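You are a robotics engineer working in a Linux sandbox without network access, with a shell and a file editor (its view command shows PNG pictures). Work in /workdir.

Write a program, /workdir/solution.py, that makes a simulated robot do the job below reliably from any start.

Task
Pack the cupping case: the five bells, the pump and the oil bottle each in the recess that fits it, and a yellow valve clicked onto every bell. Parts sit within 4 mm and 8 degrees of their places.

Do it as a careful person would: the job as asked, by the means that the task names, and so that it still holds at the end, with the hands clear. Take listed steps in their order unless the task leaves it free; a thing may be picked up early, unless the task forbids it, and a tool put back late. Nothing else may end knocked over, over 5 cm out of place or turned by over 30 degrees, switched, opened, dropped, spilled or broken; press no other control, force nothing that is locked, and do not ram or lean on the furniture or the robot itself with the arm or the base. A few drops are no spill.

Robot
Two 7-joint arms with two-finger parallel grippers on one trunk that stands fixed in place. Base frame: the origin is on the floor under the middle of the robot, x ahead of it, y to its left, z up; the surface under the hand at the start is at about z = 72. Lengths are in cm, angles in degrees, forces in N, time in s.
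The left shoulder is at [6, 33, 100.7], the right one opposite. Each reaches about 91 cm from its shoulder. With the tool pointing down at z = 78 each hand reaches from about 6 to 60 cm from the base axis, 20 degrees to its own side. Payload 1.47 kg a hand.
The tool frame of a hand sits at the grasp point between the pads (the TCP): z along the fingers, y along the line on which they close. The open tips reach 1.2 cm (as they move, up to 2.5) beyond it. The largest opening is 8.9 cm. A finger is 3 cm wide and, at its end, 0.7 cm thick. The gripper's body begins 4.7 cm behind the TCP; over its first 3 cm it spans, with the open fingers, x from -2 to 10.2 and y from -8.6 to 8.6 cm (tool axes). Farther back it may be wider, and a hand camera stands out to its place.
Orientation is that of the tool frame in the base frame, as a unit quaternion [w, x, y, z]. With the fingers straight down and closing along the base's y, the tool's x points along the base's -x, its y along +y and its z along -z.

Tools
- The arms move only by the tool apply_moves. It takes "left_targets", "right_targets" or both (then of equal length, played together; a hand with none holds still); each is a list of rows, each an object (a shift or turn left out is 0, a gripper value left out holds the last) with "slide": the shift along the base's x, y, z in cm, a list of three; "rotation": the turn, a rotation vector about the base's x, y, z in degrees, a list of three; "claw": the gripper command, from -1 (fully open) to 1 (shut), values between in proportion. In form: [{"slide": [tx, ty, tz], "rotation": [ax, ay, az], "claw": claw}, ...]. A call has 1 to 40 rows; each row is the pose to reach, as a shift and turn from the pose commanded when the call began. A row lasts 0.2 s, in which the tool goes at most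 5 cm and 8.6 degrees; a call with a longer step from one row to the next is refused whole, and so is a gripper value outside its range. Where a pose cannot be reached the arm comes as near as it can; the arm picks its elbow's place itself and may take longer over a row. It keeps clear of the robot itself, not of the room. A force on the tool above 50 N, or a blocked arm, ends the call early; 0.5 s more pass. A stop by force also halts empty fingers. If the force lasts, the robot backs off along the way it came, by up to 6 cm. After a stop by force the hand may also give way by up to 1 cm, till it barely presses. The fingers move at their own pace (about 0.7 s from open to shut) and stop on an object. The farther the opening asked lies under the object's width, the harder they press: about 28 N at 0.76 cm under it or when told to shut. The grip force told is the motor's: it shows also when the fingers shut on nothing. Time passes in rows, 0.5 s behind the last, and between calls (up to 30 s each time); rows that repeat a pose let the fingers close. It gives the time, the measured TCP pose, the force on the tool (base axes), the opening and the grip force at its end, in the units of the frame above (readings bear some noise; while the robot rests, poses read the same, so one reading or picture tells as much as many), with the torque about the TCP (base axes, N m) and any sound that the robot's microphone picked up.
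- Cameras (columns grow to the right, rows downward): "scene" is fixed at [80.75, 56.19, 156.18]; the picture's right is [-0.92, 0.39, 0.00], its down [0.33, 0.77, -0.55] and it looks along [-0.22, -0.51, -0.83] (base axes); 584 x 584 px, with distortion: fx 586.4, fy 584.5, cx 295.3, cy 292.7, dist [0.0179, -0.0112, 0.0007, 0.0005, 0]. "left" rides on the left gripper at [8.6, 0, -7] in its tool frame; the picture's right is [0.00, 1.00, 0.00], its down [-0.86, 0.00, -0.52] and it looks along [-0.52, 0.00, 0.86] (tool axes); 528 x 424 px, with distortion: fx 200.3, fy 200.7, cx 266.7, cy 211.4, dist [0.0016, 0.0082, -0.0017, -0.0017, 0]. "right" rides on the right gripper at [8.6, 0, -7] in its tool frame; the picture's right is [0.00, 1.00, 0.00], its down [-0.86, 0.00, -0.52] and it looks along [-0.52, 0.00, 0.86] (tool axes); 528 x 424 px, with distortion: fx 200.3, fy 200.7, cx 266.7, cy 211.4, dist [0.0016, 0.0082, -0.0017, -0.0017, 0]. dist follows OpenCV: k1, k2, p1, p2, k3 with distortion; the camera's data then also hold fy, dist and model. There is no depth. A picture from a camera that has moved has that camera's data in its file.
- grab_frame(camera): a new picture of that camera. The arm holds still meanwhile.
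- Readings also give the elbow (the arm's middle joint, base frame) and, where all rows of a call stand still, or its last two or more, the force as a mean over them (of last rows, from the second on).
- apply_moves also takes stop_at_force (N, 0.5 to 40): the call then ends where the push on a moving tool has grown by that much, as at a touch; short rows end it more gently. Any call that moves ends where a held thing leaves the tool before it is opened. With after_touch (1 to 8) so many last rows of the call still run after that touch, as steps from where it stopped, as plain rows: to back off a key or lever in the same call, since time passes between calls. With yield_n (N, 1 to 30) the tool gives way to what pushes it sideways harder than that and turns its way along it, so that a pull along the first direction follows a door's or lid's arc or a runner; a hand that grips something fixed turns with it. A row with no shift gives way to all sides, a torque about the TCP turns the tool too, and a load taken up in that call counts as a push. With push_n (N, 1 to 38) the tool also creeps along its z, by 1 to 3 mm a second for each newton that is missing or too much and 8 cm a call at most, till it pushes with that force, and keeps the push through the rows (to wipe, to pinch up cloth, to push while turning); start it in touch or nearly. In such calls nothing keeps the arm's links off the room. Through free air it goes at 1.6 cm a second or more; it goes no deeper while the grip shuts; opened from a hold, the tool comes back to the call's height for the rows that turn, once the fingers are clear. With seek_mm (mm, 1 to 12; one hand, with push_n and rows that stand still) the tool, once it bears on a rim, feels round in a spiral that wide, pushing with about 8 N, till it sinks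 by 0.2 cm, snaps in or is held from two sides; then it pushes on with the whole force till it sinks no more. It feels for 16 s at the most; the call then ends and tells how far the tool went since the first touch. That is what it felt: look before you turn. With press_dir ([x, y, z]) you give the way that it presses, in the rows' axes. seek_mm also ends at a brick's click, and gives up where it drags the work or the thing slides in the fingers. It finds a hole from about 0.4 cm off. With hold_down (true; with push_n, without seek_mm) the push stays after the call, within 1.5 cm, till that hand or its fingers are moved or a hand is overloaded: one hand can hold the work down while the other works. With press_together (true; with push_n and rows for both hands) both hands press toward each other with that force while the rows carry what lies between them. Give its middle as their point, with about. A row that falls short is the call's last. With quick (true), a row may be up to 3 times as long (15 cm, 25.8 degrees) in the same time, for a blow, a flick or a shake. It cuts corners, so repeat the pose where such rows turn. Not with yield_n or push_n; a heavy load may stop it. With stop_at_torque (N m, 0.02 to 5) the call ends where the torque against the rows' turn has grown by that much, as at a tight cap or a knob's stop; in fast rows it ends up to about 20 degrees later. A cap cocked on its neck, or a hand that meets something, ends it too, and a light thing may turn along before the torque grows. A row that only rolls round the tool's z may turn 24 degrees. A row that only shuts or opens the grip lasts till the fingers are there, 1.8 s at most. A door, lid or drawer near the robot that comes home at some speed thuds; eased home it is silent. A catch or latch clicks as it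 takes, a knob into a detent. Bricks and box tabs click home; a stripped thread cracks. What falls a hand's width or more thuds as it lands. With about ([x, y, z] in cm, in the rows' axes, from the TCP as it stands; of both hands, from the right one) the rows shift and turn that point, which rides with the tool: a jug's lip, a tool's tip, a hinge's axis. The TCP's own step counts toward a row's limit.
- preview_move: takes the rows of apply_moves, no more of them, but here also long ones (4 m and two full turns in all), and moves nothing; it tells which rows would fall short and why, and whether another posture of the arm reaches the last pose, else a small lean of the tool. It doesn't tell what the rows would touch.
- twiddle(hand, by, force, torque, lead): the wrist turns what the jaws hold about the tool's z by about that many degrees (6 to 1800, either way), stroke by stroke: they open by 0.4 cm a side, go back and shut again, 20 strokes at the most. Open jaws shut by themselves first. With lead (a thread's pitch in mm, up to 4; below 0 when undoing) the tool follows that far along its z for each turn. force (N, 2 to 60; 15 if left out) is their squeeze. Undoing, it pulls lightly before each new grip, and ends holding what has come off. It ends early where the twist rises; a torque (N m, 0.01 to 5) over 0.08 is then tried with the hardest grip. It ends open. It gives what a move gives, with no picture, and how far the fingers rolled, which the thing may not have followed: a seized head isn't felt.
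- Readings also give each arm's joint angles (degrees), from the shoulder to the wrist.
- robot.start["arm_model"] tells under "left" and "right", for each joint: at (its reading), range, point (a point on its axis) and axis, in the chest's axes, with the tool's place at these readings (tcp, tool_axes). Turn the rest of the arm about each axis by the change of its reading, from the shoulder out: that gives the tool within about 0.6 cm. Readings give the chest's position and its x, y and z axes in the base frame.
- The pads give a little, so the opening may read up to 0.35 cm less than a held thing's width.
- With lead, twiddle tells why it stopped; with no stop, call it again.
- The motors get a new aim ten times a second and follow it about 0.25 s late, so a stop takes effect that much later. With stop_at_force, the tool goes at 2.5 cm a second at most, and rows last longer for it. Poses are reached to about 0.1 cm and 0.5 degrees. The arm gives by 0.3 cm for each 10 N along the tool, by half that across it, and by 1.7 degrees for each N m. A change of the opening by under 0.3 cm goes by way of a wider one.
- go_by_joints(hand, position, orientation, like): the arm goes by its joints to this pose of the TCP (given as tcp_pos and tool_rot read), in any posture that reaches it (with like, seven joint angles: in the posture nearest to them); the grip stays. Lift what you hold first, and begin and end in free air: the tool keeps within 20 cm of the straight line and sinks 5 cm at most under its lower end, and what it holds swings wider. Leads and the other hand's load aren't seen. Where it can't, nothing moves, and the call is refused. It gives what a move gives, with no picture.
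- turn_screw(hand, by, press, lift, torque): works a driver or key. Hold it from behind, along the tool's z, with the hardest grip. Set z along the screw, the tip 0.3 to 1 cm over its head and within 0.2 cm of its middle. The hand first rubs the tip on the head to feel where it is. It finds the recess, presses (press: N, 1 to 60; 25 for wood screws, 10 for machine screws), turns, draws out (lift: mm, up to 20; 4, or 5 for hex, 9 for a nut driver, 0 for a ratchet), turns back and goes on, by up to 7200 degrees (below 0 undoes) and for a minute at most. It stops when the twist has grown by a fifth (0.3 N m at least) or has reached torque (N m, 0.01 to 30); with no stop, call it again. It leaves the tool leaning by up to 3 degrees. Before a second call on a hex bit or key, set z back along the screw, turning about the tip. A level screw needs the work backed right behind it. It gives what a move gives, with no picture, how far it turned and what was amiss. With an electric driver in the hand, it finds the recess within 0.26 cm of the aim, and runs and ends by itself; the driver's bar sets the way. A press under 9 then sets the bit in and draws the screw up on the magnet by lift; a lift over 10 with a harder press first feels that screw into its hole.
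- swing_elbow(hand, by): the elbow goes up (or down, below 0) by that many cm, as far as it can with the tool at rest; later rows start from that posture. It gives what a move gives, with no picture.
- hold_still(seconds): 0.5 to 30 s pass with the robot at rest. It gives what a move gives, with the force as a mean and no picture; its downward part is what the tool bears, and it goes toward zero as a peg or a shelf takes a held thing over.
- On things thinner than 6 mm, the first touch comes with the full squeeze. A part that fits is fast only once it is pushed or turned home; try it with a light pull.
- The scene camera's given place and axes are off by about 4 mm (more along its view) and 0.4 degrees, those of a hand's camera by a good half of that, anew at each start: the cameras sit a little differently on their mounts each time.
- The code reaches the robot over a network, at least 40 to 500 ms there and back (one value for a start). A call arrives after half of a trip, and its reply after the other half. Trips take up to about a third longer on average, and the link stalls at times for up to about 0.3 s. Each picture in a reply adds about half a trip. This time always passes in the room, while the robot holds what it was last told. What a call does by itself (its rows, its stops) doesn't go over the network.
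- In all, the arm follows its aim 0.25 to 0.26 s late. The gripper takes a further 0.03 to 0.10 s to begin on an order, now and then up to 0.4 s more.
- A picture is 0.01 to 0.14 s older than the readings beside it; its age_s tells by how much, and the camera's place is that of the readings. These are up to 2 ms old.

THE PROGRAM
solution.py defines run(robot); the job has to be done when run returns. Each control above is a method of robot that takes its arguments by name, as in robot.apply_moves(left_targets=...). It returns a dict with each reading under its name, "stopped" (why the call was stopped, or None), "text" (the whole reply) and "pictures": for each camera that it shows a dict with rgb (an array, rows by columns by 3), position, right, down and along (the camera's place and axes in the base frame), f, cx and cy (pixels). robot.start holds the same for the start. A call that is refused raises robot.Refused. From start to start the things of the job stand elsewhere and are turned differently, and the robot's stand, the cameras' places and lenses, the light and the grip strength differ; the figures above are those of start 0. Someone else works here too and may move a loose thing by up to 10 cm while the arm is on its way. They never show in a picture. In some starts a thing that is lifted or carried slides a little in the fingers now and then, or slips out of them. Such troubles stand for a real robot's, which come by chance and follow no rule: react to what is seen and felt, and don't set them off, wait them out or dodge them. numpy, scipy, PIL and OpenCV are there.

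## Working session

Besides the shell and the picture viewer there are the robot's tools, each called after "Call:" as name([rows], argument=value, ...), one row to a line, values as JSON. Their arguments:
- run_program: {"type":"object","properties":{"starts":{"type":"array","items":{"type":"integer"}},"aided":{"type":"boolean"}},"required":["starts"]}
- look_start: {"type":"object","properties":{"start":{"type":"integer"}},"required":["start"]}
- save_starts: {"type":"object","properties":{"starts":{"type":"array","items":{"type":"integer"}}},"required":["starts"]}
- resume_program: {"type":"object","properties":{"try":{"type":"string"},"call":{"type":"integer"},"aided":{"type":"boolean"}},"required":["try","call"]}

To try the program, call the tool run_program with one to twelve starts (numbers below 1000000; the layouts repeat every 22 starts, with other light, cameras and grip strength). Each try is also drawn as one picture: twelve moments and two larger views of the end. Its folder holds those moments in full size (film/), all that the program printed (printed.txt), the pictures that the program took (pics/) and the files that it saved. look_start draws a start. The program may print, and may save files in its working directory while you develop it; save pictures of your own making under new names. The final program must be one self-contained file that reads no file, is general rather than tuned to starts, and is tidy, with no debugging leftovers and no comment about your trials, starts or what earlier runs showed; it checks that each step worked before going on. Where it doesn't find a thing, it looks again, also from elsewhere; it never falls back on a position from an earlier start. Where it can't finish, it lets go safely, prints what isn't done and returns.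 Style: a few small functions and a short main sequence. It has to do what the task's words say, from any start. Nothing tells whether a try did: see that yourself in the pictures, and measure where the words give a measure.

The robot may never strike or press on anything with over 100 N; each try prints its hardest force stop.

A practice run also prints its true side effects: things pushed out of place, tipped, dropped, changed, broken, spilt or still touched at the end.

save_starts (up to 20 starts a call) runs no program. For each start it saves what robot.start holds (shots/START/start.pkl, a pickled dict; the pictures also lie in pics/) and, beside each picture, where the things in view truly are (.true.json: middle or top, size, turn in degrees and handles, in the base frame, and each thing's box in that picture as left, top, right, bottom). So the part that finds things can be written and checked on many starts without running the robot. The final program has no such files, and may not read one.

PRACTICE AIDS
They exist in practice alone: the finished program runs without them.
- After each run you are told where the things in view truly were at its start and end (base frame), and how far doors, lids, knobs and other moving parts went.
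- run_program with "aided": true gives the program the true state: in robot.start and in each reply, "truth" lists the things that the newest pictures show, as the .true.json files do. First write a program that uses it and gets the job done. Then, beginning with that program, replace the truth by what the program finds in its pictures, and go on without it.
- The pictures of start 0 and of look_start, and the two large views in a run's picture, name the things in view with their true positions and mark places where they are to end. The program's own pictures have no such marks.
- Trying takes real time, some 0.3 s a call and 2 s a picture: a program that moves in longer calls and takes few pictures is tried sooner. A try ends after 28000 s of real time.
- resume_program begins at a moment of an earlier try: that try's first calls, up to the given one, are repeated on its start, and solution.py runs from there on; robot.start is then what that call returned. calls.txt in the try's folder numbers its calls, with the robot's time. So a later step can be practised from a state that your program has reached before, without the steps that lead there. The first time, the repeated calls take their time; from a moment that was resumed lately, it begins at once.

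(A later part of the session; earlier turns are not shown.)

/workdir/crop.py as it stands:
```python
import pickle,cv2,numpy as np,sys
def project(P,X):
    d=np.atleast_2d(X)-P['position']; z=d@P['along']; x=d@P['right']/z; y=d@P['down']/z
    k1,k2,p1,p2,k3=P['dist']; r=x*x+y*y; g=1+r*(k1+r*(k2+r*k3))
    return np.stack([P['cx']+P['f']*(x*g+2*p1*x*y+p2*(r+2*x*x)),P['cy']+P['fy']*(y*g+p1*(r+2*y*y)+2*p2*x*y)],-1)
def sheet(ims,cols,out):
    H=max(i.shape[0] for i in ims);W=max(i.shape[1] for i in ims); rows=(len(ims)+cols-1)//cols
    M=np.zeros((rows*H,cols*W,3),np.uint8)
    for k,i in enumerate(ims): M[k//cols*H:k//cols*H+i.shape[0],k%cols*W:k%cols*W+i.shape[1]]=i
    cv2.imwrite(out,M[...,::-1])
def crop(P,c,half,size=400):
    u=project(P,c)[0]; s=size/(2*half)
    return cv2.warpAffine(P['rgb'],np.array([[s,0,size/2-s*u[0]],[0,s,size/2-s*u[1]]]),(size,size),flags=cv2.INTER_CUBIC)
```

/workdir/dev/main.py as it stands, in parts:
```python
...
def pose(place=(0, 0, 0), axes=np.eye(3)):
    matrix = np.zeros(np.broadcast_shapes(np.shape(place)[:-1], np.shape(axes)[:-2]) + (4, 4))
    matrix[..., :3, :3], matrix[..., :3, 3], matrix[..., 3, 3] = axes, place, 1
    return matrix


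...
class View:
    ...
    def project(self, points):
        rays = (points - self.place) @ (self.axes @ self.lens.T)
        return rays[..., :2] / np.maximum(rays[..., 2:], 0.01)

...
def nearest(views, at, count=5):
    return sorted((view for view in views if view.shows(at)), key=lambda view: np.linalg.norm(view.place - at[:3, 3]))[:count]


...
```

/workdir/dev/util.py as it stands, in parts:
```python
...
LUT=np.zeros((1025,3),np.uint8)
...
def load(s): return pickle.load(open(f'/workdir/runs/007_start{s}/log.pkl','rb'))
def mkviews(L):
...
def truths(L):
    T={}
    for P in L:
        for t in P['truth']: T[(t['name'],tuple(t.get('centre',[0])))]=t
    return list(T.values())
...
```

View /workdir/v/m1.png

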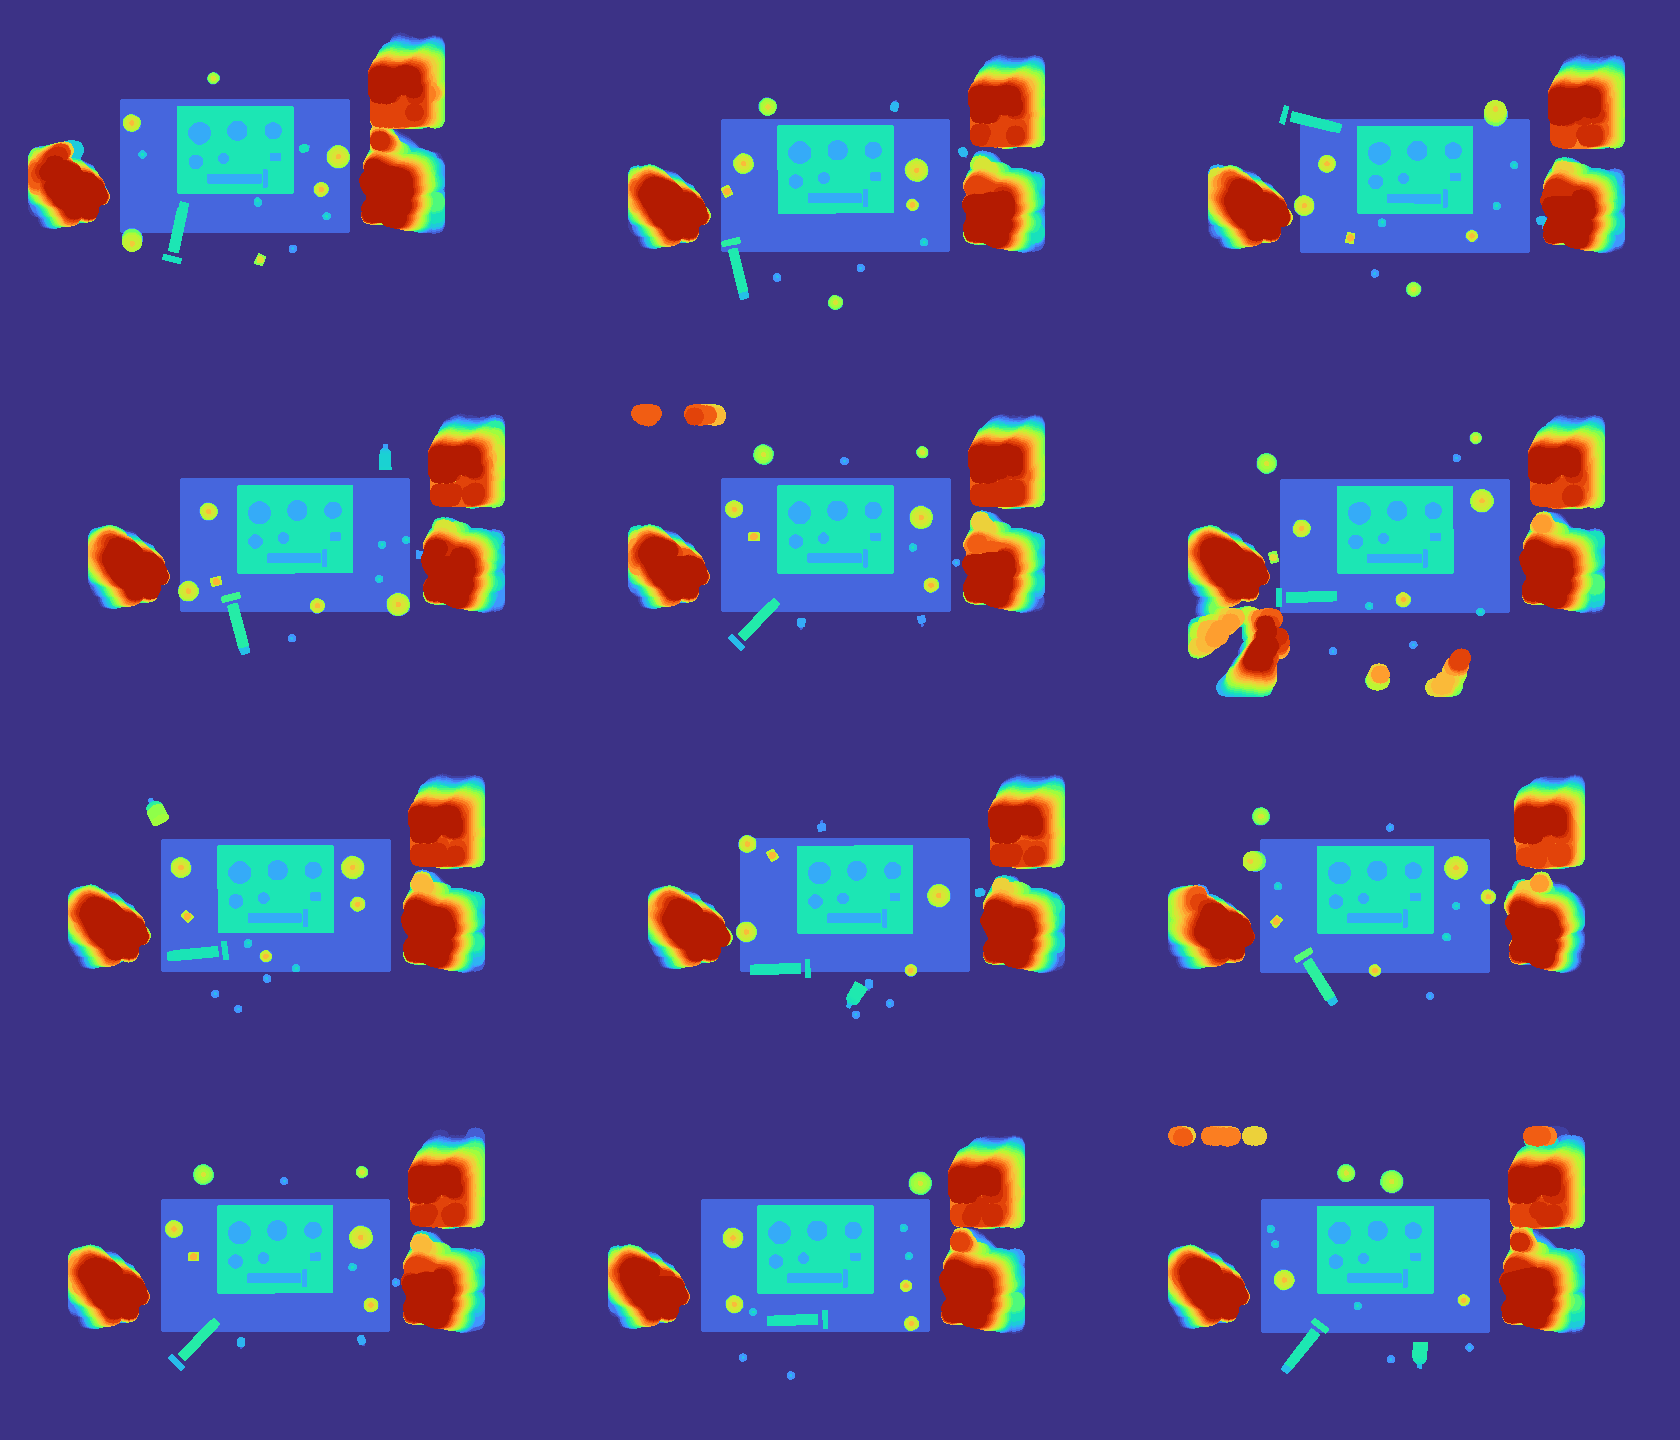

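```bash
cd /workdir && cat > dev/t2.py <<'E'
from util import *
ims=[]
for s in (36,37,27,11):
    L=load(s); V,S,case=mkviews(L); T=[t for t in truths(L) if 'bottle' in t['name']][0]; c=np.array(T['centre'])
    for v in (nearest(S,pose(c),4)+S[:4])[:4]:
        u=v.project(c); k=190/(9*200/((c-v.place)@v.axes[:,2])); A=np.array([[k,0,95-k*u[0]],[0,k,95-k*u[1]]])
        ims+=[cv2.warpAffine(v.rgb,A,(190,190),flags=cv2.INTER_CUBIC),cv2.warpAffine(LUT[v.labels],A,(190,190),flags=0)]
sheet(ims,8,'/workdir/v/m1.png')
a=cv2.imread('/workdir/v/m1.png')
b=np.hstack([cv2.resize(x,(380,305)) for v in (S[0],S[5]) for x in (v.rgb,LUT[v.labels])])[...,::-1]
cv2.imwrite('/workdir/v/m1.png',np.vstack([a,b]))
E
python dev/t2.py
```

```text
(no output)
```

View /workdir/v/m1.png

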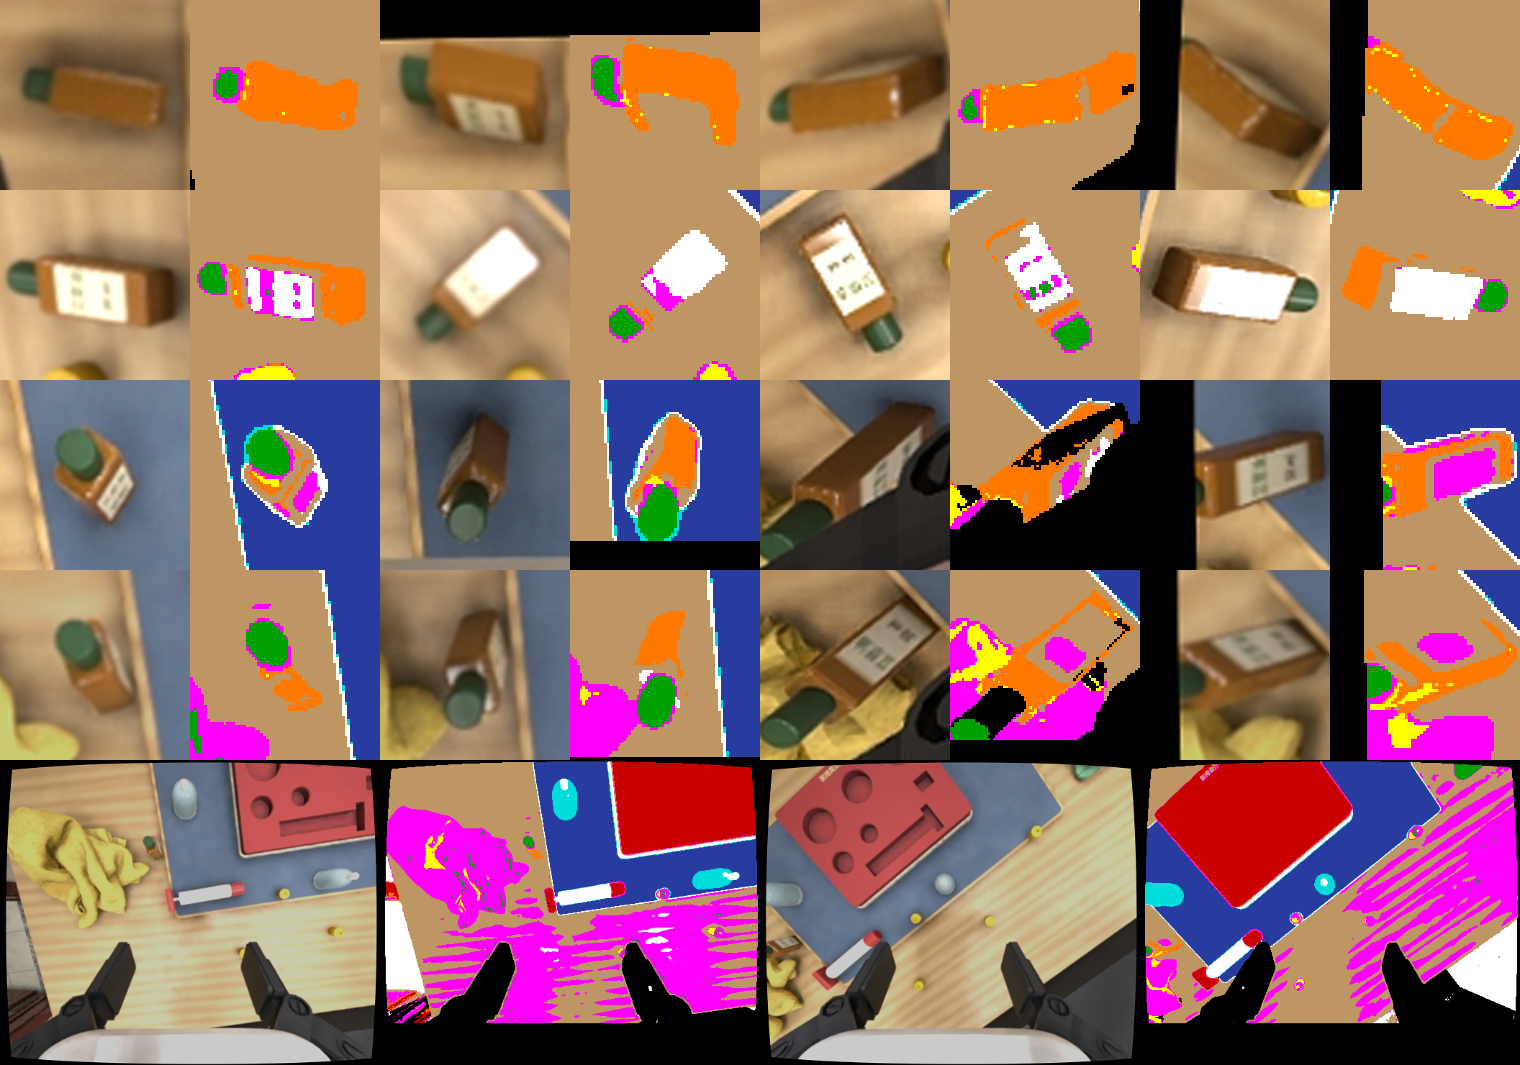

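```bash
cd /workdir && ls && wc -l dev/*.py lib.py solution.py && cat dev/main.py
```

```text
__pycache__
ba.py
col.py
col2.py
crop.py
dev
lib.py
mont.py
pics
runs
shots
solution.py
start0
tab.py
v
  559 dev/main.py
  382 dev/see.py
   10 dev/t1.py
   11 dev/t2.py
   12 dev/t3.py
   10 dev/t4.py
   54 dev/t5.py
   14 dev/t5b.py
   15 dev/t6.py
   10 dev/t7.py
   43 dev/util.py
   50 lib.py
   29 solution.py
 1199 total
"""Packs the cupping case.

The hand cameras survey the table, and a model of each part is fitted to its outline in the pictures. Each part is then
carried to its place, by way of a free spot if it has to be stood up or handed over. A last survey checks the result.
A pose is a 4 x 4 matrix in the base frame; lengths are in cm and angles in degrees.
"""
from collections import Counter, namedtuple
from functools import cache

import cv2
import numpy as np
from scipy import ndimage
from scipy.spatial.transform import Rotation

X, Y, UP = np.eye(3)
DOWNWARD = np.diag([1.0, -1.0, -1.0])
TABLE, BOARD_TOP, CASE_TOP, RECESS_FLOOR = 72.0, 72.9, 75.45, 74.1
SHOULDERS = {"left": np.array([6, 33, 100.7]), "right": np.array([6, -33, 100.7])}
PARKED_JOINTS = [0, -30, 0, 145, 0, 45, 0]
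CABINET_FRONT, CABINET_BOTTOM = 21.5, 97.5
OPEN, FINGER_ROOM, PALM_ROW = 8.88, 1.1, 366
ROUNDS = 14

# The case seen from its middle. Round recesses: bell width: (x, y, radius). Others: (x, y, half length, half width).
ROUND_RECESSES = {5.8: (4.15, 8.93, 3.0), 5.1: (4.73, -0.5, 2.65), 4.4: (4.75, -9.45, 2.3), 3.7: (-3.0, 9.92, 1.95), 3.0: (-2.21, 2.97, 1.6)}
BOTTLE_RECESS, BARREL_SLOT, HANDLE_SLOT = (-1.81, -10.02, 1.16, 1.45), (-7.2, 0.25, 1.36, 6.9), (-7.2, -7.41, 2.45, 0.76)
CASE_FACE = (0, 0, 10.5, 14)

# Survey poses of the left hand, mirrored for the right: x and y from the case's middle, z, twist, tilt.
SURVEY = [(-22, 26, 93, 0, 25), (3, 26, 91, 0, 35), (6, 4, 90, 0, 35), (-6, 0, 88, 60, 15), (-6, 0, 88, -60, 15), (-24, 2, 92, 0, 25)]

UNSEEN, WOOD, BLUE, RED, GLASS, WHITE, YELLOW, AMBER, GREEN, OTHER = (1 << k for k in range(10))
GROUND = WOOD | BLUE | RED
VALVE_HUE = np.array([0.79, 0.61, 0.08])


class Trouble(Exception):
    """A step did not work out; the table has to be looked over again."""


# Geometry

def turn(axis, degrees):
    return Rotation.from_rotvec(np.multiply.outer(degrees, axis), degrees=True).as_matrix()


def turn_vector(axes):
    return Rotation.from_matrix(axes).as_rotvec(degrees=True)


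def pose(place=(0, 0, 0), axes=np.eye(3)):
    matrix = np.zeros(np.broadcast_shapes(np.shape(place)[:-1], np.shape(axes)[:-2]) + (4, 4))
    matrix[..., :3, :3], matrix[..., :3, 3], matrix[..., 3, 3] = axes, place, 1
    return matrix


def carry(at, points):
    return points @ np.swapaxes(at[..., :3, :3], -1, -2) + at[..., None, :3, 3]


def nudged(at, step):
    return pose(at[:3, 3] + step[:3], turn(step[3:], 1) @ at[:3, :3])


def raised(at, height):
    return pose(UP * height) @ at


def distance(one, other):
    return np.linalg.norm(one[..., :3, 3] - other[..., :3, 3], axis=-1)


def unit(vectors):
    return vectors / np.maximum(np.linalg.norm(vectors, axis=-1, keepdims=True), 1e-9)


def grid(*axes):
    return np.stack(np.meshgrid(*axes, indexing="ij"), -1)


def pointing(heading, tilt):
    """Tool axes with the camera toward heading and the fingers tilted that way from straight down."""
    return turn(UP, heading) @ turn(Y, -tilt) @ DOWNWARD


def lathe(*rings):
    circle = turn(UP, np.arange(7.5, 360, 15)) @ X
    return np.array([radius * circle + z * UP for z, radius in rings])


def block(half_x, half_y, low, high, corner=0.25):
    return lathe((low, corner), (high, corner)) + np.sign(lathe((0, 1))) * [half_x - corner, half_y - corner, 0]


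# The hand's shape, in the tool frame

def tip_depth(opening):
    return np.sqrt(5.5 ** 2 - (opening / 2 - 0.9) ** 2) - 3.0


def fingers(opening, section):
    """Points of both fingers, from a section of (distance out from the pad, distance back from the tip)."""
    return np.array([[(x, side * (opening / 2 + out), tip_depth(opening) - back) for out, back in section for x in np.linspace(-1.5, 1.5, 4)] for side in (-1, 1)])


PAD = [(0, 0), (0.7, 0), (1.3, 0.8), (1.4, 2), (1.5, 3.1), (1.5, 4.2), (0, 1), (0, 2), (0, 3.1), (0, 4.2)]
KNUCKLE = [(0, 4.2), (1.5, 4.2), (2.4, 4.8), (3.2, 5.3), (4.0, 5.8), (4.8, 6.3), (4.2, 7.8), (0, 7.8)]
HOUSING = np.concatenate([
    [(x, y, z) for z, xs in ((-4.2, (-2.2, 0, 2.2)), (-6, (-3.2, 3.2)), (-8, (-3.6, 3.6)), (-11, (-4.2, 4.2)), (-14, (-4.5, 4.5))) for x in xs for y in np.linspace(-5.4, 5.4, 8)],
    [(x, y, z) for x, z in ((-4.8, -7.5), (-6.3, -7.5), (-6.3, -9.5), (-6.3, -12), (7, -6.8), (8.6, -5.8), (10.3, -5.7), (11.3, -7), (12, -8.6)) for y in np.linspace(-2.5, 2.5, 5)],
    lathe((-21, 8))[0] - 3.5 * X,
])


@cache
def hand_points(width):
    """The hand around a part of this width, from the approach till the fingers are shut on it."""
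    return np.concatenate([*fingers(min(width + FINGER_ROOM, OPEN), PAD + KNUCKLE[2:]), *fingers(width, [(0.5, 0)]), HOUSING])


# The parts

def tipped(*angles, rolls=(0,), step=20):
    return [heading @ turn(Y, angle) @ turn(UP, roll) for angle in angles for roll in rolls for heading in turn(UP, np.arange(0, 360, step))]


class Kind:
    """A kind of part, about its middle and with z along its axis.

    pieces: convex rings of points with their colours; rests: the ways it can lie; spin: the turn about z that leaves it the same;
    closings: (axis along which the fingers can close, width there, step of the approach angle); band: the stretch of z to hold it by.
    """

    def __init__(self, name, pieces, rests, spin, closings, band):
        self.name, self.pieces, self.rests, self.width = name, pieces, np.array(rests), closings[0][1]
        self.points = np.concatenate([rings.reshape(-1, 3) for _, rings in pieces])
        self.spins = pose(axes=turn(UP, np.arange(0, 360, spin)))
        options = [self.grasps_about(axis, width, angle, band) for axis, width, step in closings for angle in range(0, 360, step)]
        self.grasps, self.grasp_costs, self.grasp_widths = map(np.array, zip(*options))

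    def grasps_about(self, axis, width, angle, band):
        """Tool poses of one orientation, each with a cost for how little of the part the pads would hold."""
        across = np.cross(axis, UP) if abs(axis[2]) < 0.5 else X
        axes = np.c_[across, axis, np.cross(across, axis)] @ turn(Y, angle)
        line = np.linspace(*band, 15)[:, None] * UP
        middle = line.mean(0) if abs(axis[2]) < 0.5 else np.zeros(3)
        offsets = grid(np.linspace(-1.2, 1.2, 7), [0], tip_depth(width) - np.arange(0, 2.8, 0.22)).reshape(-1, 3)
        tools = pose(middle - offsets @ axes.T, axes)
        x, _, z = np.moveaxis(carry(np.linalg.inv(tools), line), -1, 0)
        held = (np.minimum(1.5 - abs(x), 2 - abs(tip_depth(width) - 2 - z)) / 0.7).clip(0, 1).mean(1) * (np.ptp(band) if abs(axis[2]) < 0.5 else 0.5)
        clear = carry(np.linalg.inv(tools), self.points)[..., 2].min(1) > -4
        return tools, np.where((held > 0.25) & clear, 1.2 / np.maximum(held, 0.25), np.inf), width


def bell(width):
    wall = width / 2 - 0.1
    dome = [(z, 0.5 + (wall - 0.5) * share) for z, share in ((-2.75, 1), (0.3, 1), (0.75, 0.93), (1.42, 0.75), (1.93, 0.42), (2.2, 0))]
    pieces = [(GLASS | WHITE, lathe(*dome)), (GLASS | WHITE, lathe((-3.17, width / 2), (-2.75, width / 2))), (WHITE, lathe((2.24, 0.53), (3.15, 0.5)))]
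    ends = [(UP, 6.4, 360), (-UP, 6.4, 360)] * (width < 3.5)
    return Kind(f"{width} cm bell", pieces, [np.eye(3), *tipped(14, step=90), *tipped(91, 111)], 15, [(Y, width - 0.1, 5), *ends], (-2.7, 0.2))


BELLS = {width: bell(width) for width in ROUND_RECESSES}
VALVE = Kind("valve", [(YELLOW, lathe((-1.25, 0.9), (0.22, 0.91), (0.45, 0.7))), (YELLOW, lathe((0.45, 0.19), (1.2, 0.24)))],
             [np.eye(3), *tipped(90, 126, step=30)], 15, [(Y, 1.9, 5), (UP, 2.5, 360), (-UP, 2.5, 360)], (-1.25, 0.25))
BOTTLE = Kind("oil bottle", [(AMBER, block(1.3, 1.0, -3.2, 1.7)), (GREEN, lathe((1.85, 0.79), (3.25, 0.79)))],
              [*tipped(0)[:9], *tipped(90, rolls=(0, 90), step=15)], 180, [(Y, 2.1, 5), (X, 2.7, 5), (UP, 6.5, 15), (-UP, 6.5, 15)], (-2.8, 1.6))
PUMP = Kind("pump", [(WHITE, lathe((-5.7, 1.26), (5.0, 1.26))), (RED, lathe((-7.5, 1.1), (-5.7, 1.22))), (RED, block(2.27, 1.1, 6.33, 7.47))],
            tipped(90, rolls=(90,), step=8), 180, [(turn(UP, roll) @ X, 2.5, 10) for roll in (0, -9, 9, -18, 18)], (-2.5, 2.5))

SEATS = {BELLS[width]: pose([x, y, RECESS_FLOOR + 3.2 - CASE_TOP]) for width, (x, y, _) in ROUND_RECESSES.items()}
SEATS[PUMP] = pose([BARREL_SLOT[0], -0.5, RECESS_FLOOR + 1.25 - CASE_TOP], turn(X, 90))
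SEATS[BOTTLE] = pose([*BOTTLE_RECESS[:2], RECESS_FLOOR + 3.25 - CASE_TOP], turn(UP, 90))
VALVE_SEAT = pose(3.4 * UP)


def misfit(kind, at, goal):
    """How far a part is from its goal: across, in height and in angle."""
    offset = at[:3, 3] - goal[:3, 3]
    if len(kind.spins) > 2:
        return np.hypot(*offset[:2]), offset[2], np.degrees(np.arccos(min(1, at[:3, 2] @ goal[:3, 2])))
    return np.hypot(*offset[:2]), offset[2], np.linalg.norm(turn_vector((goal @ kind.spins)[:, :3, :3] @ at[:3, :3].T), axis=1).min()


# Pictures

def colour_gains(pictures):
    """Gains that take the camera's colour cast out, judged by the wood and the board."""
    pixels = np.concatenate([picture["rgb"][:240:3, ::3].reshape(-1, 3) for picture in pictures]) + 1.0
    red, blue = np.log(pixels[:, ::2] / pixels[:, 1:2]).T
    wood, board = pixels[(red > 0) & (red < 0.45) & (blue < -0.12) & (blue > -0.7)], pixels[(blue - red > 0.1) & (blue > 0)]
    if min(len(wood), len(board)) < 50:
        return np.ones(3)
    return np.sqrt([190, 155, 110] / np.median(wood, 0) * [96, 110, 130] / np.median(board, 0))


def label_colours(rgb):
    log = np.log(cv2.GaussianBlur(rgb.astype(np.float32), (0, 0), 0.7) + 4)
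    red, blue, light = log[..., 0] - log[..., 1], log[..., 2] - log[..., 1], log.max(2)
    rules = {
        UNSEEN: light < 2.5,
        GREEN: (red < 0) & (blue < -0.07) & (red + blue < -0.17),
        RED: (red > 0.42) & (blue > -0.3),
        YELLOW: (red > 0.1) & (red < 0.42) & (blue < -0.85),
        AMBER: (red > 0.38) | (red > 0.29) & (light < 4.95),
        BLUE: (red < -0.03) & (blue > 0.095),
        GLASS: (red < -0.03) & (red > -0.25),
        WHITE: (abs(red) < 0.1) & (abs(blue) < 0.14),
        WOOD: (red > 0.08) & (abs(blue + 1.6 * red) < 0.22),
    }
    return np.select(list(rules.values()), list(rules), OTHER).astype(np.uint16)


def hull_of(pixels):
    return cv2.convexHull(pixels.clip(-2000, 2000).round().astype(np.int32))


class View:
    """An undistorted, colour-labelled picture of a hand camera, with the hand itself masked out."""

    def __init__(self, picture, gains, mount):
        self.hand = picture["hand"]
        self.lens = np.array([[picture["f"], 0, picture["cx"]], [0, picture["fy"], picture["cy"]], [0, 0, 1]])
        maps = cv2.initUndistortRectifyMap(self.lens, np.array(picture["dist"]), None, self.lens, picture["rgb"].shape[1::-1], cv2.CV_32FC1)
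        self.rgb = cv2.remap((picture["rgb"] * gains).clip(0, 255 * min(1, *gains)).round().astype(np.uint8), *maps, cv2.INTER_CUBIC)
        self.nominal = pose(picture["position"], np.array([picture[axis] for axis in ("right", "down", "along")]).T)
        self.mount(mount)
        hand = np.zeros(self.rgb.shape[:2], np.uint8)
        for piece in (*fingers(picture["opening"], PAD), *fingers(picture["opening"], KNUCKLE)):
            cv2.fillConvexPoly(hand, hull_of(self.project(carry(picture["tool"], piece))), 1)
        self.labels = label_colours(self.rgb)
        self.labels[(cv2.dilate(hand, np.ones((17, 17))) > 0) & (self.rgb.max(2) < 75)] = UNSEEN
        self.labels[PALM_ROW:] = self.labels[0] = self.labels[:, [0, -1]] = UNSEEN

    def mount(self, error):
        at = self.nominal @ nudged(pose(), error)
        self.place, self.axes = at[:3, 3], at[:3, :3]

    def project(self, points):
        rays = (points - self.place) @ (self.axes @ self.lens.T)
        return rays[..., :2] / np.maximum(rays[..., 2:], 0.01)

    def label_at(self, pixels):
        rows, columns = self.labels.shape
        return self.labels[(pixels[..., 1] + 0.5).clip(0, rows - 1).astype(int), (pixels[..., 0] + 0.5).clip(0, columns - 1).astype(int)]

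    def shows(self, at):
        return self.label_at(self.project(at[:3, 3])) != UNSEEN and (at[:3, 3] - self.place) @ self.axes[:, 2] > 5


def labels_at(views, points):
    return np.array([view.label_at(view.project(points)) for view in views])


def share(labels, colours):
    """Of the views that see a point, the share that see it in one of these colours."""
    return ((labels & colours) > 0).sum(0) / ((labels != UNSEEN).sum(0) + 0.3)


def nearest(views, at, count=5):
    return sorted((view for view in views if view.shows(at)), key=lambda view: np.linalg.norm(view.place - at[:3, 3]))[:count]


# Fitting outlines to edges

Edges = namedtuple("Edges", "points rates offsets found seen")


def find_edges(view, points, normals, reach, colours=None):
    """Looks up to reach px along each normal for the border of these colours, or else of the case's bright red top.

    offsets tell how far out it lies (px), rates how many px that changes for each cm the point moves along x, y and z.
    """
    def beside(mask, outward):
        return ndimage.convolve1d((mask > 0) * 1.0, ([0] * 8 + [0.2] * 5)[::-1 if outward else 1], 1, mode="nearest")

    pixels, steps, each = view.project(points), np.arange(-reach - 3, reach + 3.1, 0.5), np.arange(len(points))
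    probes = (pixels[:, None] + steps[:, None] * normals[:, None]).astype(np.float32)
    labels = view.label_at(probes)
    slope = 2 * ndimage.gaussian_filter1d(cv2.remap(view.rgb, probes[..., 0], probes[..., 1], cv2.INTER_LINEAR) * 1.0, 1.5, 1, 1, mode="nearest")
    if colours is None:
        strength = (slope[..., 1] - slope[..., 0]) * (beside(labels & RED, False) > 0.7) * (beside(labels & (GLASS | YELLOW), True) < 0.5)
    else:
        shading = 0.85 * (slope @ VALVE_HUE)[..., None] * VALVE_HUE * (colours == YELLOW)
        strength = np.linalg.norm(slope - shading, axis=2) * (beside(labels & colours, False) - beside(labels & colours, True))
    strength = strength.clip(0) * ~ndimage.maximum_filter1d(labels == UNSEEN, 9, 1)
    best = (strength * np.exp(-(steps / reach) ** 2))[:, 6:-6].argmax(1) + 6
    before, peak, after = (strength[each, best + k] for k in (-1, 0, 1))
    offsets = steps[best] + (0.25 * (after - before) / np.maximum(2 * peak - before - after, 1e-6)).clip(-0.5, 0.5)
    rates = np.stack([((view.project(points + 0.01 * axis) - pixels) * normals).sum(1) * 100 for axis in np.eye(3)], 1)
    hidden = (labels[:, abs(steps) < 2.1] == UNSEEN).any(1) | (colours == RED) & (labels[:, -1] == RED)
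    return Edges(points, rates, offsets, peak > 3, ~hidden)


def outline(view, points):
    """Evenly spread points on a convex piece's outline in a view, with their outward normals."""
    pixels = view.project(points)
    corners = cv2.convexHull(pixels.astype(np.float32), returnPoints=False)[:, 0]
    corners = np.r_[corners, corners[0]]
    sides = np.diff(pixels[corners], axis=0)
    way = np.r_[0, np.linalg.norm(sides, axis=1).cumsum()]
    marks = np.linspace(0, way[-1], int(np.clip(way[-1] / 3, 8, 70)), endpoint=False)
    normals = unit(sides[np.searchsorted(way, marks, "right") - 1][:, ::-1] * [1, -1])
    return np.stack([np.interp(marks, way, column) for column in points[corners].T], 1), normals


def outlines(view, kind, at):
    """Each piece's outline, less what lies within another piece of the same colour."""
    pieces = [(colours, *outline(view, carry(at, rings.reshape(-1, 3)))) for colours, rings in kind.pieces]
    for colours, points, normals in pieces:
        free = np.ones(len(points), bool)
        for other_colours, others, sides in pieces:
            if other_colours == colours and others is not points:
                free &= (view.project(points) @ sides.T - (view.project(others) * sides).sum(1)).max(1) > 0
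        if free.any():
            yield colours, points[free], normals[free]


def joined(edges):
    return Edges(*map(np.concatenate, zip(*edges)))


def part_edges(view, kind, at, reach):
    pixels = max(2, round(reach * view.lens[0, 0] / max(5, (at[:3, 3] - view.place) @ view.axes[:, 2])))
    return joined(find_edges(view, points, normals, pixels, colours) for colours, points, normals in outlines(view, kind, at))


def levers(edges, pivot):
    """How the found edges' offsets change with a shift and a turn about the pivot."""
    return np.c_[edges.rates, np.radians(np.cross(edges.points - pivot, edges.rates))][edges.found]


def robust_step(rows, offsets, scale, prior, pull):
    """The step that best explains the offsets, outliers aside, against a prior that draws it toward pull."""
    step = np.zeros(len(pull))
    for spread in (4 * scale, 2 * scale, scale, scale):
        weighted = rows.T / (1 + ((offsets - rows @ step) / spread) ** 2)
        step = np.linalg.solve(weighted @ rows + prior, weighted @ offsets + prior @ pull)
    return step


def fit(views, kind, start, spread, frame=np.eye(3)):
    """Moves a part from start, which is trusted to spread (cm, then degrees, along frame's axes), onto its edges."""
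    axes = np.kron(np.eye(2), frame)
    at, moved, prior = start, np.zeros(6), 4 * axes / np.square(spread) @ axes.T
    for reach in (0.6, 0.4, 0.25, 0.15, 0.15):
        edges = joined(part_edges(view, kind, at, reach) for view in views)
        step = robust_step(levers(edges, at[:3, 3]), edges.offsets[edges.found], 4 * reach, prior, -moved)
        at, moved = nudged(at, step), moved + step
    return at


def support(views, kind, at):
    """The share of the part's visible outline that lies on an edge of its colours."""
    edges = joined(part_edges(view, kind, at, 0.25) for view in views)
    close = abs(edges.offsets) < np.maximum(1, 0.1 * np.linalg.norm(edges.rates, axis=1))
    return (edges.found & edges.seen & close).sum() / (edges.seen.sum() + 10)


@cache
def case_outline():
    """Points along the edges of the case's red top, each with its direction away from the red."""
    ring = lathe((0, 1))[0]
    marks = [([x, y, 0] + radius * way, -way) for x, y, radius in ROUND_RECESSES.values() for way in ring]
    for (x, y, *half), sense in ((BOTTLE_RECESS, -1), (BARREL_SLOT, -1), (HANDLE_SLOT, -1), (CASE_FACE, 1)):
        for way, along in ((X, Y), (Y, X), (-X, Y), (-Y, X)):
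            marks += [([x, y, 0] + (way + t * along) * [*half, 0], sense * way) for t in np.linspace(-0.8, 0.8, 3 + int(2 * along[:2] @ half))]
    return np.array(marks).transpose(1, 0, 2)


def case_edges(view, case, reach):
    points, outward = carry(case, case_outline()[0]), case_outline()[1] @ case[:3, :3].T
    along = view.project(points + 0.01 * np.cross(UP, outward)) - view.project(points)
    return find_edges(view, points, unit(along[:, ::-1] * [-1, 1]), reach)


def fit_case(views, case, mounts, play=0.35):
    """Fits the case's pose, and within play the cameras' errors on their mounts, to the case's edges."""
    prior, errors = np.diag(1 / np.r_[1, 1, 1e-4, 1e-3, 1e-3, 3, [play] * 12] ** 2), np.zeros((2, 6))
    for reach in (7, 5, 4, 3, 2, 2):
        rows, offsets = [], []
        for view in views:
            edges = case_edges(view, case, reach)
            own = (-levers(edges, view.place).reshape(-1, 2, 3) @ view.axes).reshape(-1, 6)
            rows.append(np.hstack([levers(edges, case[:3, 3])] + [own * (hand == view.hand) for hand in mounts]))
            offsets += list(edges.offsets[edges.found])
        step = robust_step(np.vstack(rows), np.array(offsets), reach / 5, prior, -np.r_[np.zeros(6), errors.ravel()])
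        case, errors = nudged(case, step[:6]), errors + step[6:].reshape(2, 6)
        fitted = {hand: mounts[hand] + error for hand, error in zip(mounts, errors)}
        for view in views:
            view.mount(fitted[view.hand])
    return case, fitted, (np.abs(offsets) < 0.7).sum()


# Height maps of the table

CELL, CORNER = 0.25, np.array([20.0, -70.0])
PLAN = grid(np.arange(CORNER[0], 110, CELL), np.arange(CORNER[1], 70, CELL), [0.0])[:, :, 0]


def height_at(heights, points):
    cells = ((points[..., :2] - CORNER) / CELL + 0.5).astype(np.int32)
    return heights[cells[..., 0].clip(0, len(heights) - 1), cells[..., 1].clip(0, heights.shape[1] - 1)]


def draw(heights, points, height):
    cv2.fillConvexPoly(heights, hull_of((points.reshape(-1, 3)[:, 1::-1] - CORNER[::-1]) / CELL), float(height))


def disc(radius):
    return cv2.getStructuringElement(cv2.MORPH_ELLIPSE, (2 * round(radius / CELL) + 1,) * 2)


def rectangle_of(views, colour, height):
    """The pose and half sizes of the rectangle around the largest patch of a colour; its long side is along y."""
    mask = share(labels_at(views, PLAN + height * UP), colour) > 0.5
    patches, count = ndimage.label(cv2.morphologyEx(mask.astype(np.uint8), cv2.MORPH_OPEN, disc(0.25)))
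    if not count:
        raise Trouble("the case and its board are not in sight")
    middle, size, angle = cv2.minAreaRect(np.argwhere(patches == np.bincount(patches[patches > 0]).argmax()).astype(np.int32))
    heading = (angle + 90 * (size[0] > size[1]) + 90) % 180 - 90
    return pose([*(CORNER + np.array(middle) * CELL), height], turn(UP, heading)), np.sort(size) * CELL / 2


def ground_heights(views, case):
    heights = np.full(PLAN.shape[:2], TABLE, np.float32)
    board, half = rectangle_of(views, BLUE, BOARD_TOP)
    draw(heights, carry(board, block(*half + 0.4, 0, 0)), BOARD_TOP)
    draw(heights, carry(case, block(10.9, 14.4, 0, 0)), CASE_TOP)
    for x, y, radius in ROUND_RECESSES.values():
        draw(heights, carry(case, lathe((0, radius - CELL)) + [x, y, 0]), RECESS_FLOOR)
    for x, y, *half in (BOTTLE_RECESS, BARREL_SLOT, HANDLE_SLOT):
        draw(heights, carry(case, block(*np.array(half) - CELL, 0, 0) + [x, y, 0]), RECESS_FLOOR)
    return heights


def cloth_heights(points, labels, ground):
    """The heights of things beside the board that are neither wood nor as small as a part."""
    filled = (share(labels, OTHER | GREEN | YELLOW | BLUE) > 0.55) & (share(labels, WOOD) < 0.2) & (height_at(ground, points) == TABLE)
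    tops, heights = (filled * points[..., 2]).max(2), np.zeros_like(ground)
    cells = ((points[:, :, 0, :2] - CORNER) / CELL + 0.5).astype(int).clip(0, np.array(ground.shape) - 1)
    heights[cells[..., 0], cells[..., 1]] = tops
    return cv2.morphologyEx(cv2.dilate(heights, np.ones((3, 3))), cv2.MORPH_OPEN, disc(2.25))


# Finding the parts

class Part:
    def __init__(self, kind, at, views, handicap=0.0):
        self.kind, self.at, self.views = kind, at, views
        self.score = support(views, kind, at) - handicap


def peaks(points, score, blur, apart, count):
    score = ndimage.gaussian_filter(score, blur / 0.5, mode="constant")
    points, score = points[score > 0.18], score[score > 0.18]
    while score.any() and count:
        top = points[score.argmax()]
        score, count = score * (np.linalg.norm(points - top, axis=1) > apart), count - 1
        yield top


def guesses(views, kind, seed, anchor):
    """The few poses, with anchor (a place on the part's axis) near seed, in which the part covers most of its own colours."""
    shifts = grid((-0.3, 0.3), (-0.3, 0.3), np.linspace(-3, 3, 7) if kind is PUMP else (-0.5, 0, 0.5)).reshape(-1, 3) - anchor * UP
    poses, score = pose(seed, kind.rests)[:, None] @ pose(shifts), 0
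    for colours, rings in kind.pieces:
        middle = rings.mean((0, 1))
        labels = labels_at(views, carry(poses, np.concatenate([middle + (rings[:, ::4].reshape(-1, 3) - middle) * scale for scale in (0.45, 0.85)])))
        score += (share(labels, colours) - share(labels, GROUND & ~colours)).mean(-1) * np.ptp(rings, axis=(0, 1)).prod() ** 0.3
    best = np.argsort(-score.max(1))[:6 if kind is VALVE else 3 if kind in (BOTTLE, PUMP) else 1]
    return [poses[k, score[k].argmax()] for k in {0, *best}]


def interpretations(views, kind, start, floor):
    """A part fitted freely from start, and one fitted as resting on the floor in the way that start does."""
    def gap(at):
        points = carry(at, kind.points)
        return (points[:, 2] - height_at(floor, points)).min()

    free = fit(views, kind, start, [1, 1, 1, 15, 15, 15])
    resting = pose(free[:3, 3], start[:3, :3])
    resting = fit(views, kind, raised(resting, -gap(resting)), [1, 1, 0.02, 0.3, 0.3, 20])
    return [Part(kind, free, views, 0.07 + 0.5 * max(0, -gap(free) - 0.15)), Part(kind, resting, views)]


def seated(views, kind, goal):
    return Part(kind, fit(views, kind, goal, [0.2, 0.2, 0.3 if kind is VALVE and len(views) > 1 else 0.03, 1, 1, 2]), views)


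def distinct(candidates):
    """The best candidates that do not overlap, no more of a kind than there are."""
    parts = []
    for part in sorted(candidates, key=lambda part: -part.score):
        apart = all(distance(part.at, other.at) > (0.75 * min(part.kind.width, other.kind.width)) + 0.3 * abs(part.kind.width - other.kind.width) for other in parts)
        if part.score > 0.33 and apart and sum(other.kind is part.kind for other in parts) < (len(BELLS) if part.kind is VALVE else 1):
            parts.append(part)
    return parts


class Table:
    """What a survey shows: the case, the ground, the cloths and the parts."""

    def __init__(self, views, case):
        self.case, self.ground = case, ground_heights(views, case)
        self.floor = cv2.erode(self.ground, disc(0.25))
        points = grid(np.arange(26, case[0, 3] + 31, 0.5), case[1, 3] + np.arange(-52, 52, 0.5), TABLE + np.arange(0.25, 10.5, 0.5))
        labels = labels_at(views, points)
        self.cloth = cloth_heights(points, labels, self.ground)
        solid = (share(labels, GROUND) < 0.3) & (height_at(self.cloth, points) == 0) & (points[..., 2] > height_at(self.floor, points))
        candidates = [seated(near, kind, case @ seat) for kind, seat in SEATS.items() if (near := nearest(views, case @ seat))]
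        for kinds, colour, anchor, *size in ((BELLS.values(), GLASS, -0.5, 0.8, 4, 8), ([VALVE], YELLOW, -0.4, 0.4, 1.8, 12), ([BOTTLE], GREEN, 2.5, 0.4, 2, 4), ([PUMP], WHITE, -0.3, 0.7, 4, 4)):
            for seed in peaks(points, share(labels, colour) * solid, *size):
                near = nearest(views, pose(seed))
                for kind in kinds if len(near) > 1 else ():
                    for start in guesses(near, kind, seed, anchor):
                        candidates += interpretations(near, kind, start, self.floor)
        necks = [part.at @ VALVE_SEAT for part in distinct(candidates) if part.kind in BELLS.values()]
        self.parts = distinct(candidates + [seated(near, VALVE, neck) for neck in necks if (near := nearest(views, neck))])

    def heights(self, without=None):
        tops = np.zeros_like(self.ground)
        rings = [carry(part.at, piece) for part in self.parts if part is not without for _, piece in part.kind.pieces]
        for section in sorted((piece[k:k + 2] for piece in rings for k in range(len(piece) - 1)), key=lambda section: section[..., 2].max()):
            draw(tops, section, section[..., 2].max())
        return np.maximum(self.ground, tops)

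    def airspace(self, without=None):
        return cv2.dilate(np.maximum(self.heights(without), self.cloth), disc(2.5))

    def free_spot(self, part):
        """A flat, roomy place on the table that both hands reach."""
        heights = np.maximum(self.heights(part), self.cloth)
        level = ndimage.distance_transform_edt(cv2.morphologyEx(heights, cv2.MORPH_GRADIENT, disc(0.25)) == 0) * CELL
        room = ndimage.distance_transform_edt(heights < BOARD_TOP + 0.1) * CELL
        score = level.clip(0, 4.5) + 0.6 * room.clip(0, 11) - 0.15 * np.linalg.norm(PLAN - 45 * X, axis=2)
        best = np.unravel_index(np.where(PLAN[..., 0] > self.case[0, 3] - 29, score, -np.inf).argmax(), score.shape)
        return PLAN[best] + heights[best] * UP

    def goal_of(self, kind):
        return self.case @ SEATS[kind]

    def part_at(self, kind, goal):
        for part in self.parts:
            across, height, angle = misfit(kind, part.at, goal)
            if part.kind is kind and across < 0.3 and abs(height) < 0.27 and angle < 6:
                return part

    def valve_goal(self, kind):
        bell = self.part_at(kind, self.goal_of(kind))
        return bell and pose(bell.at[:3, 3]) @ VALVE_SEAT

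    def is_done(self, job):
        goal = self.valve_goal(job.bell) if job.kind is VALVE else self.goal_of(job.kind)
        return goal is not None and self.part_at(job.kind, goal) is not None


Job = namedtuple("Job", "name kind bell")
JOBS = [Job(f"{kind.name} into its recess", kind, None) for kind in SEATS] + [Job(f"valve onto the {kind.name}", VALVE, kind) for kind in BELLS.values()]
```

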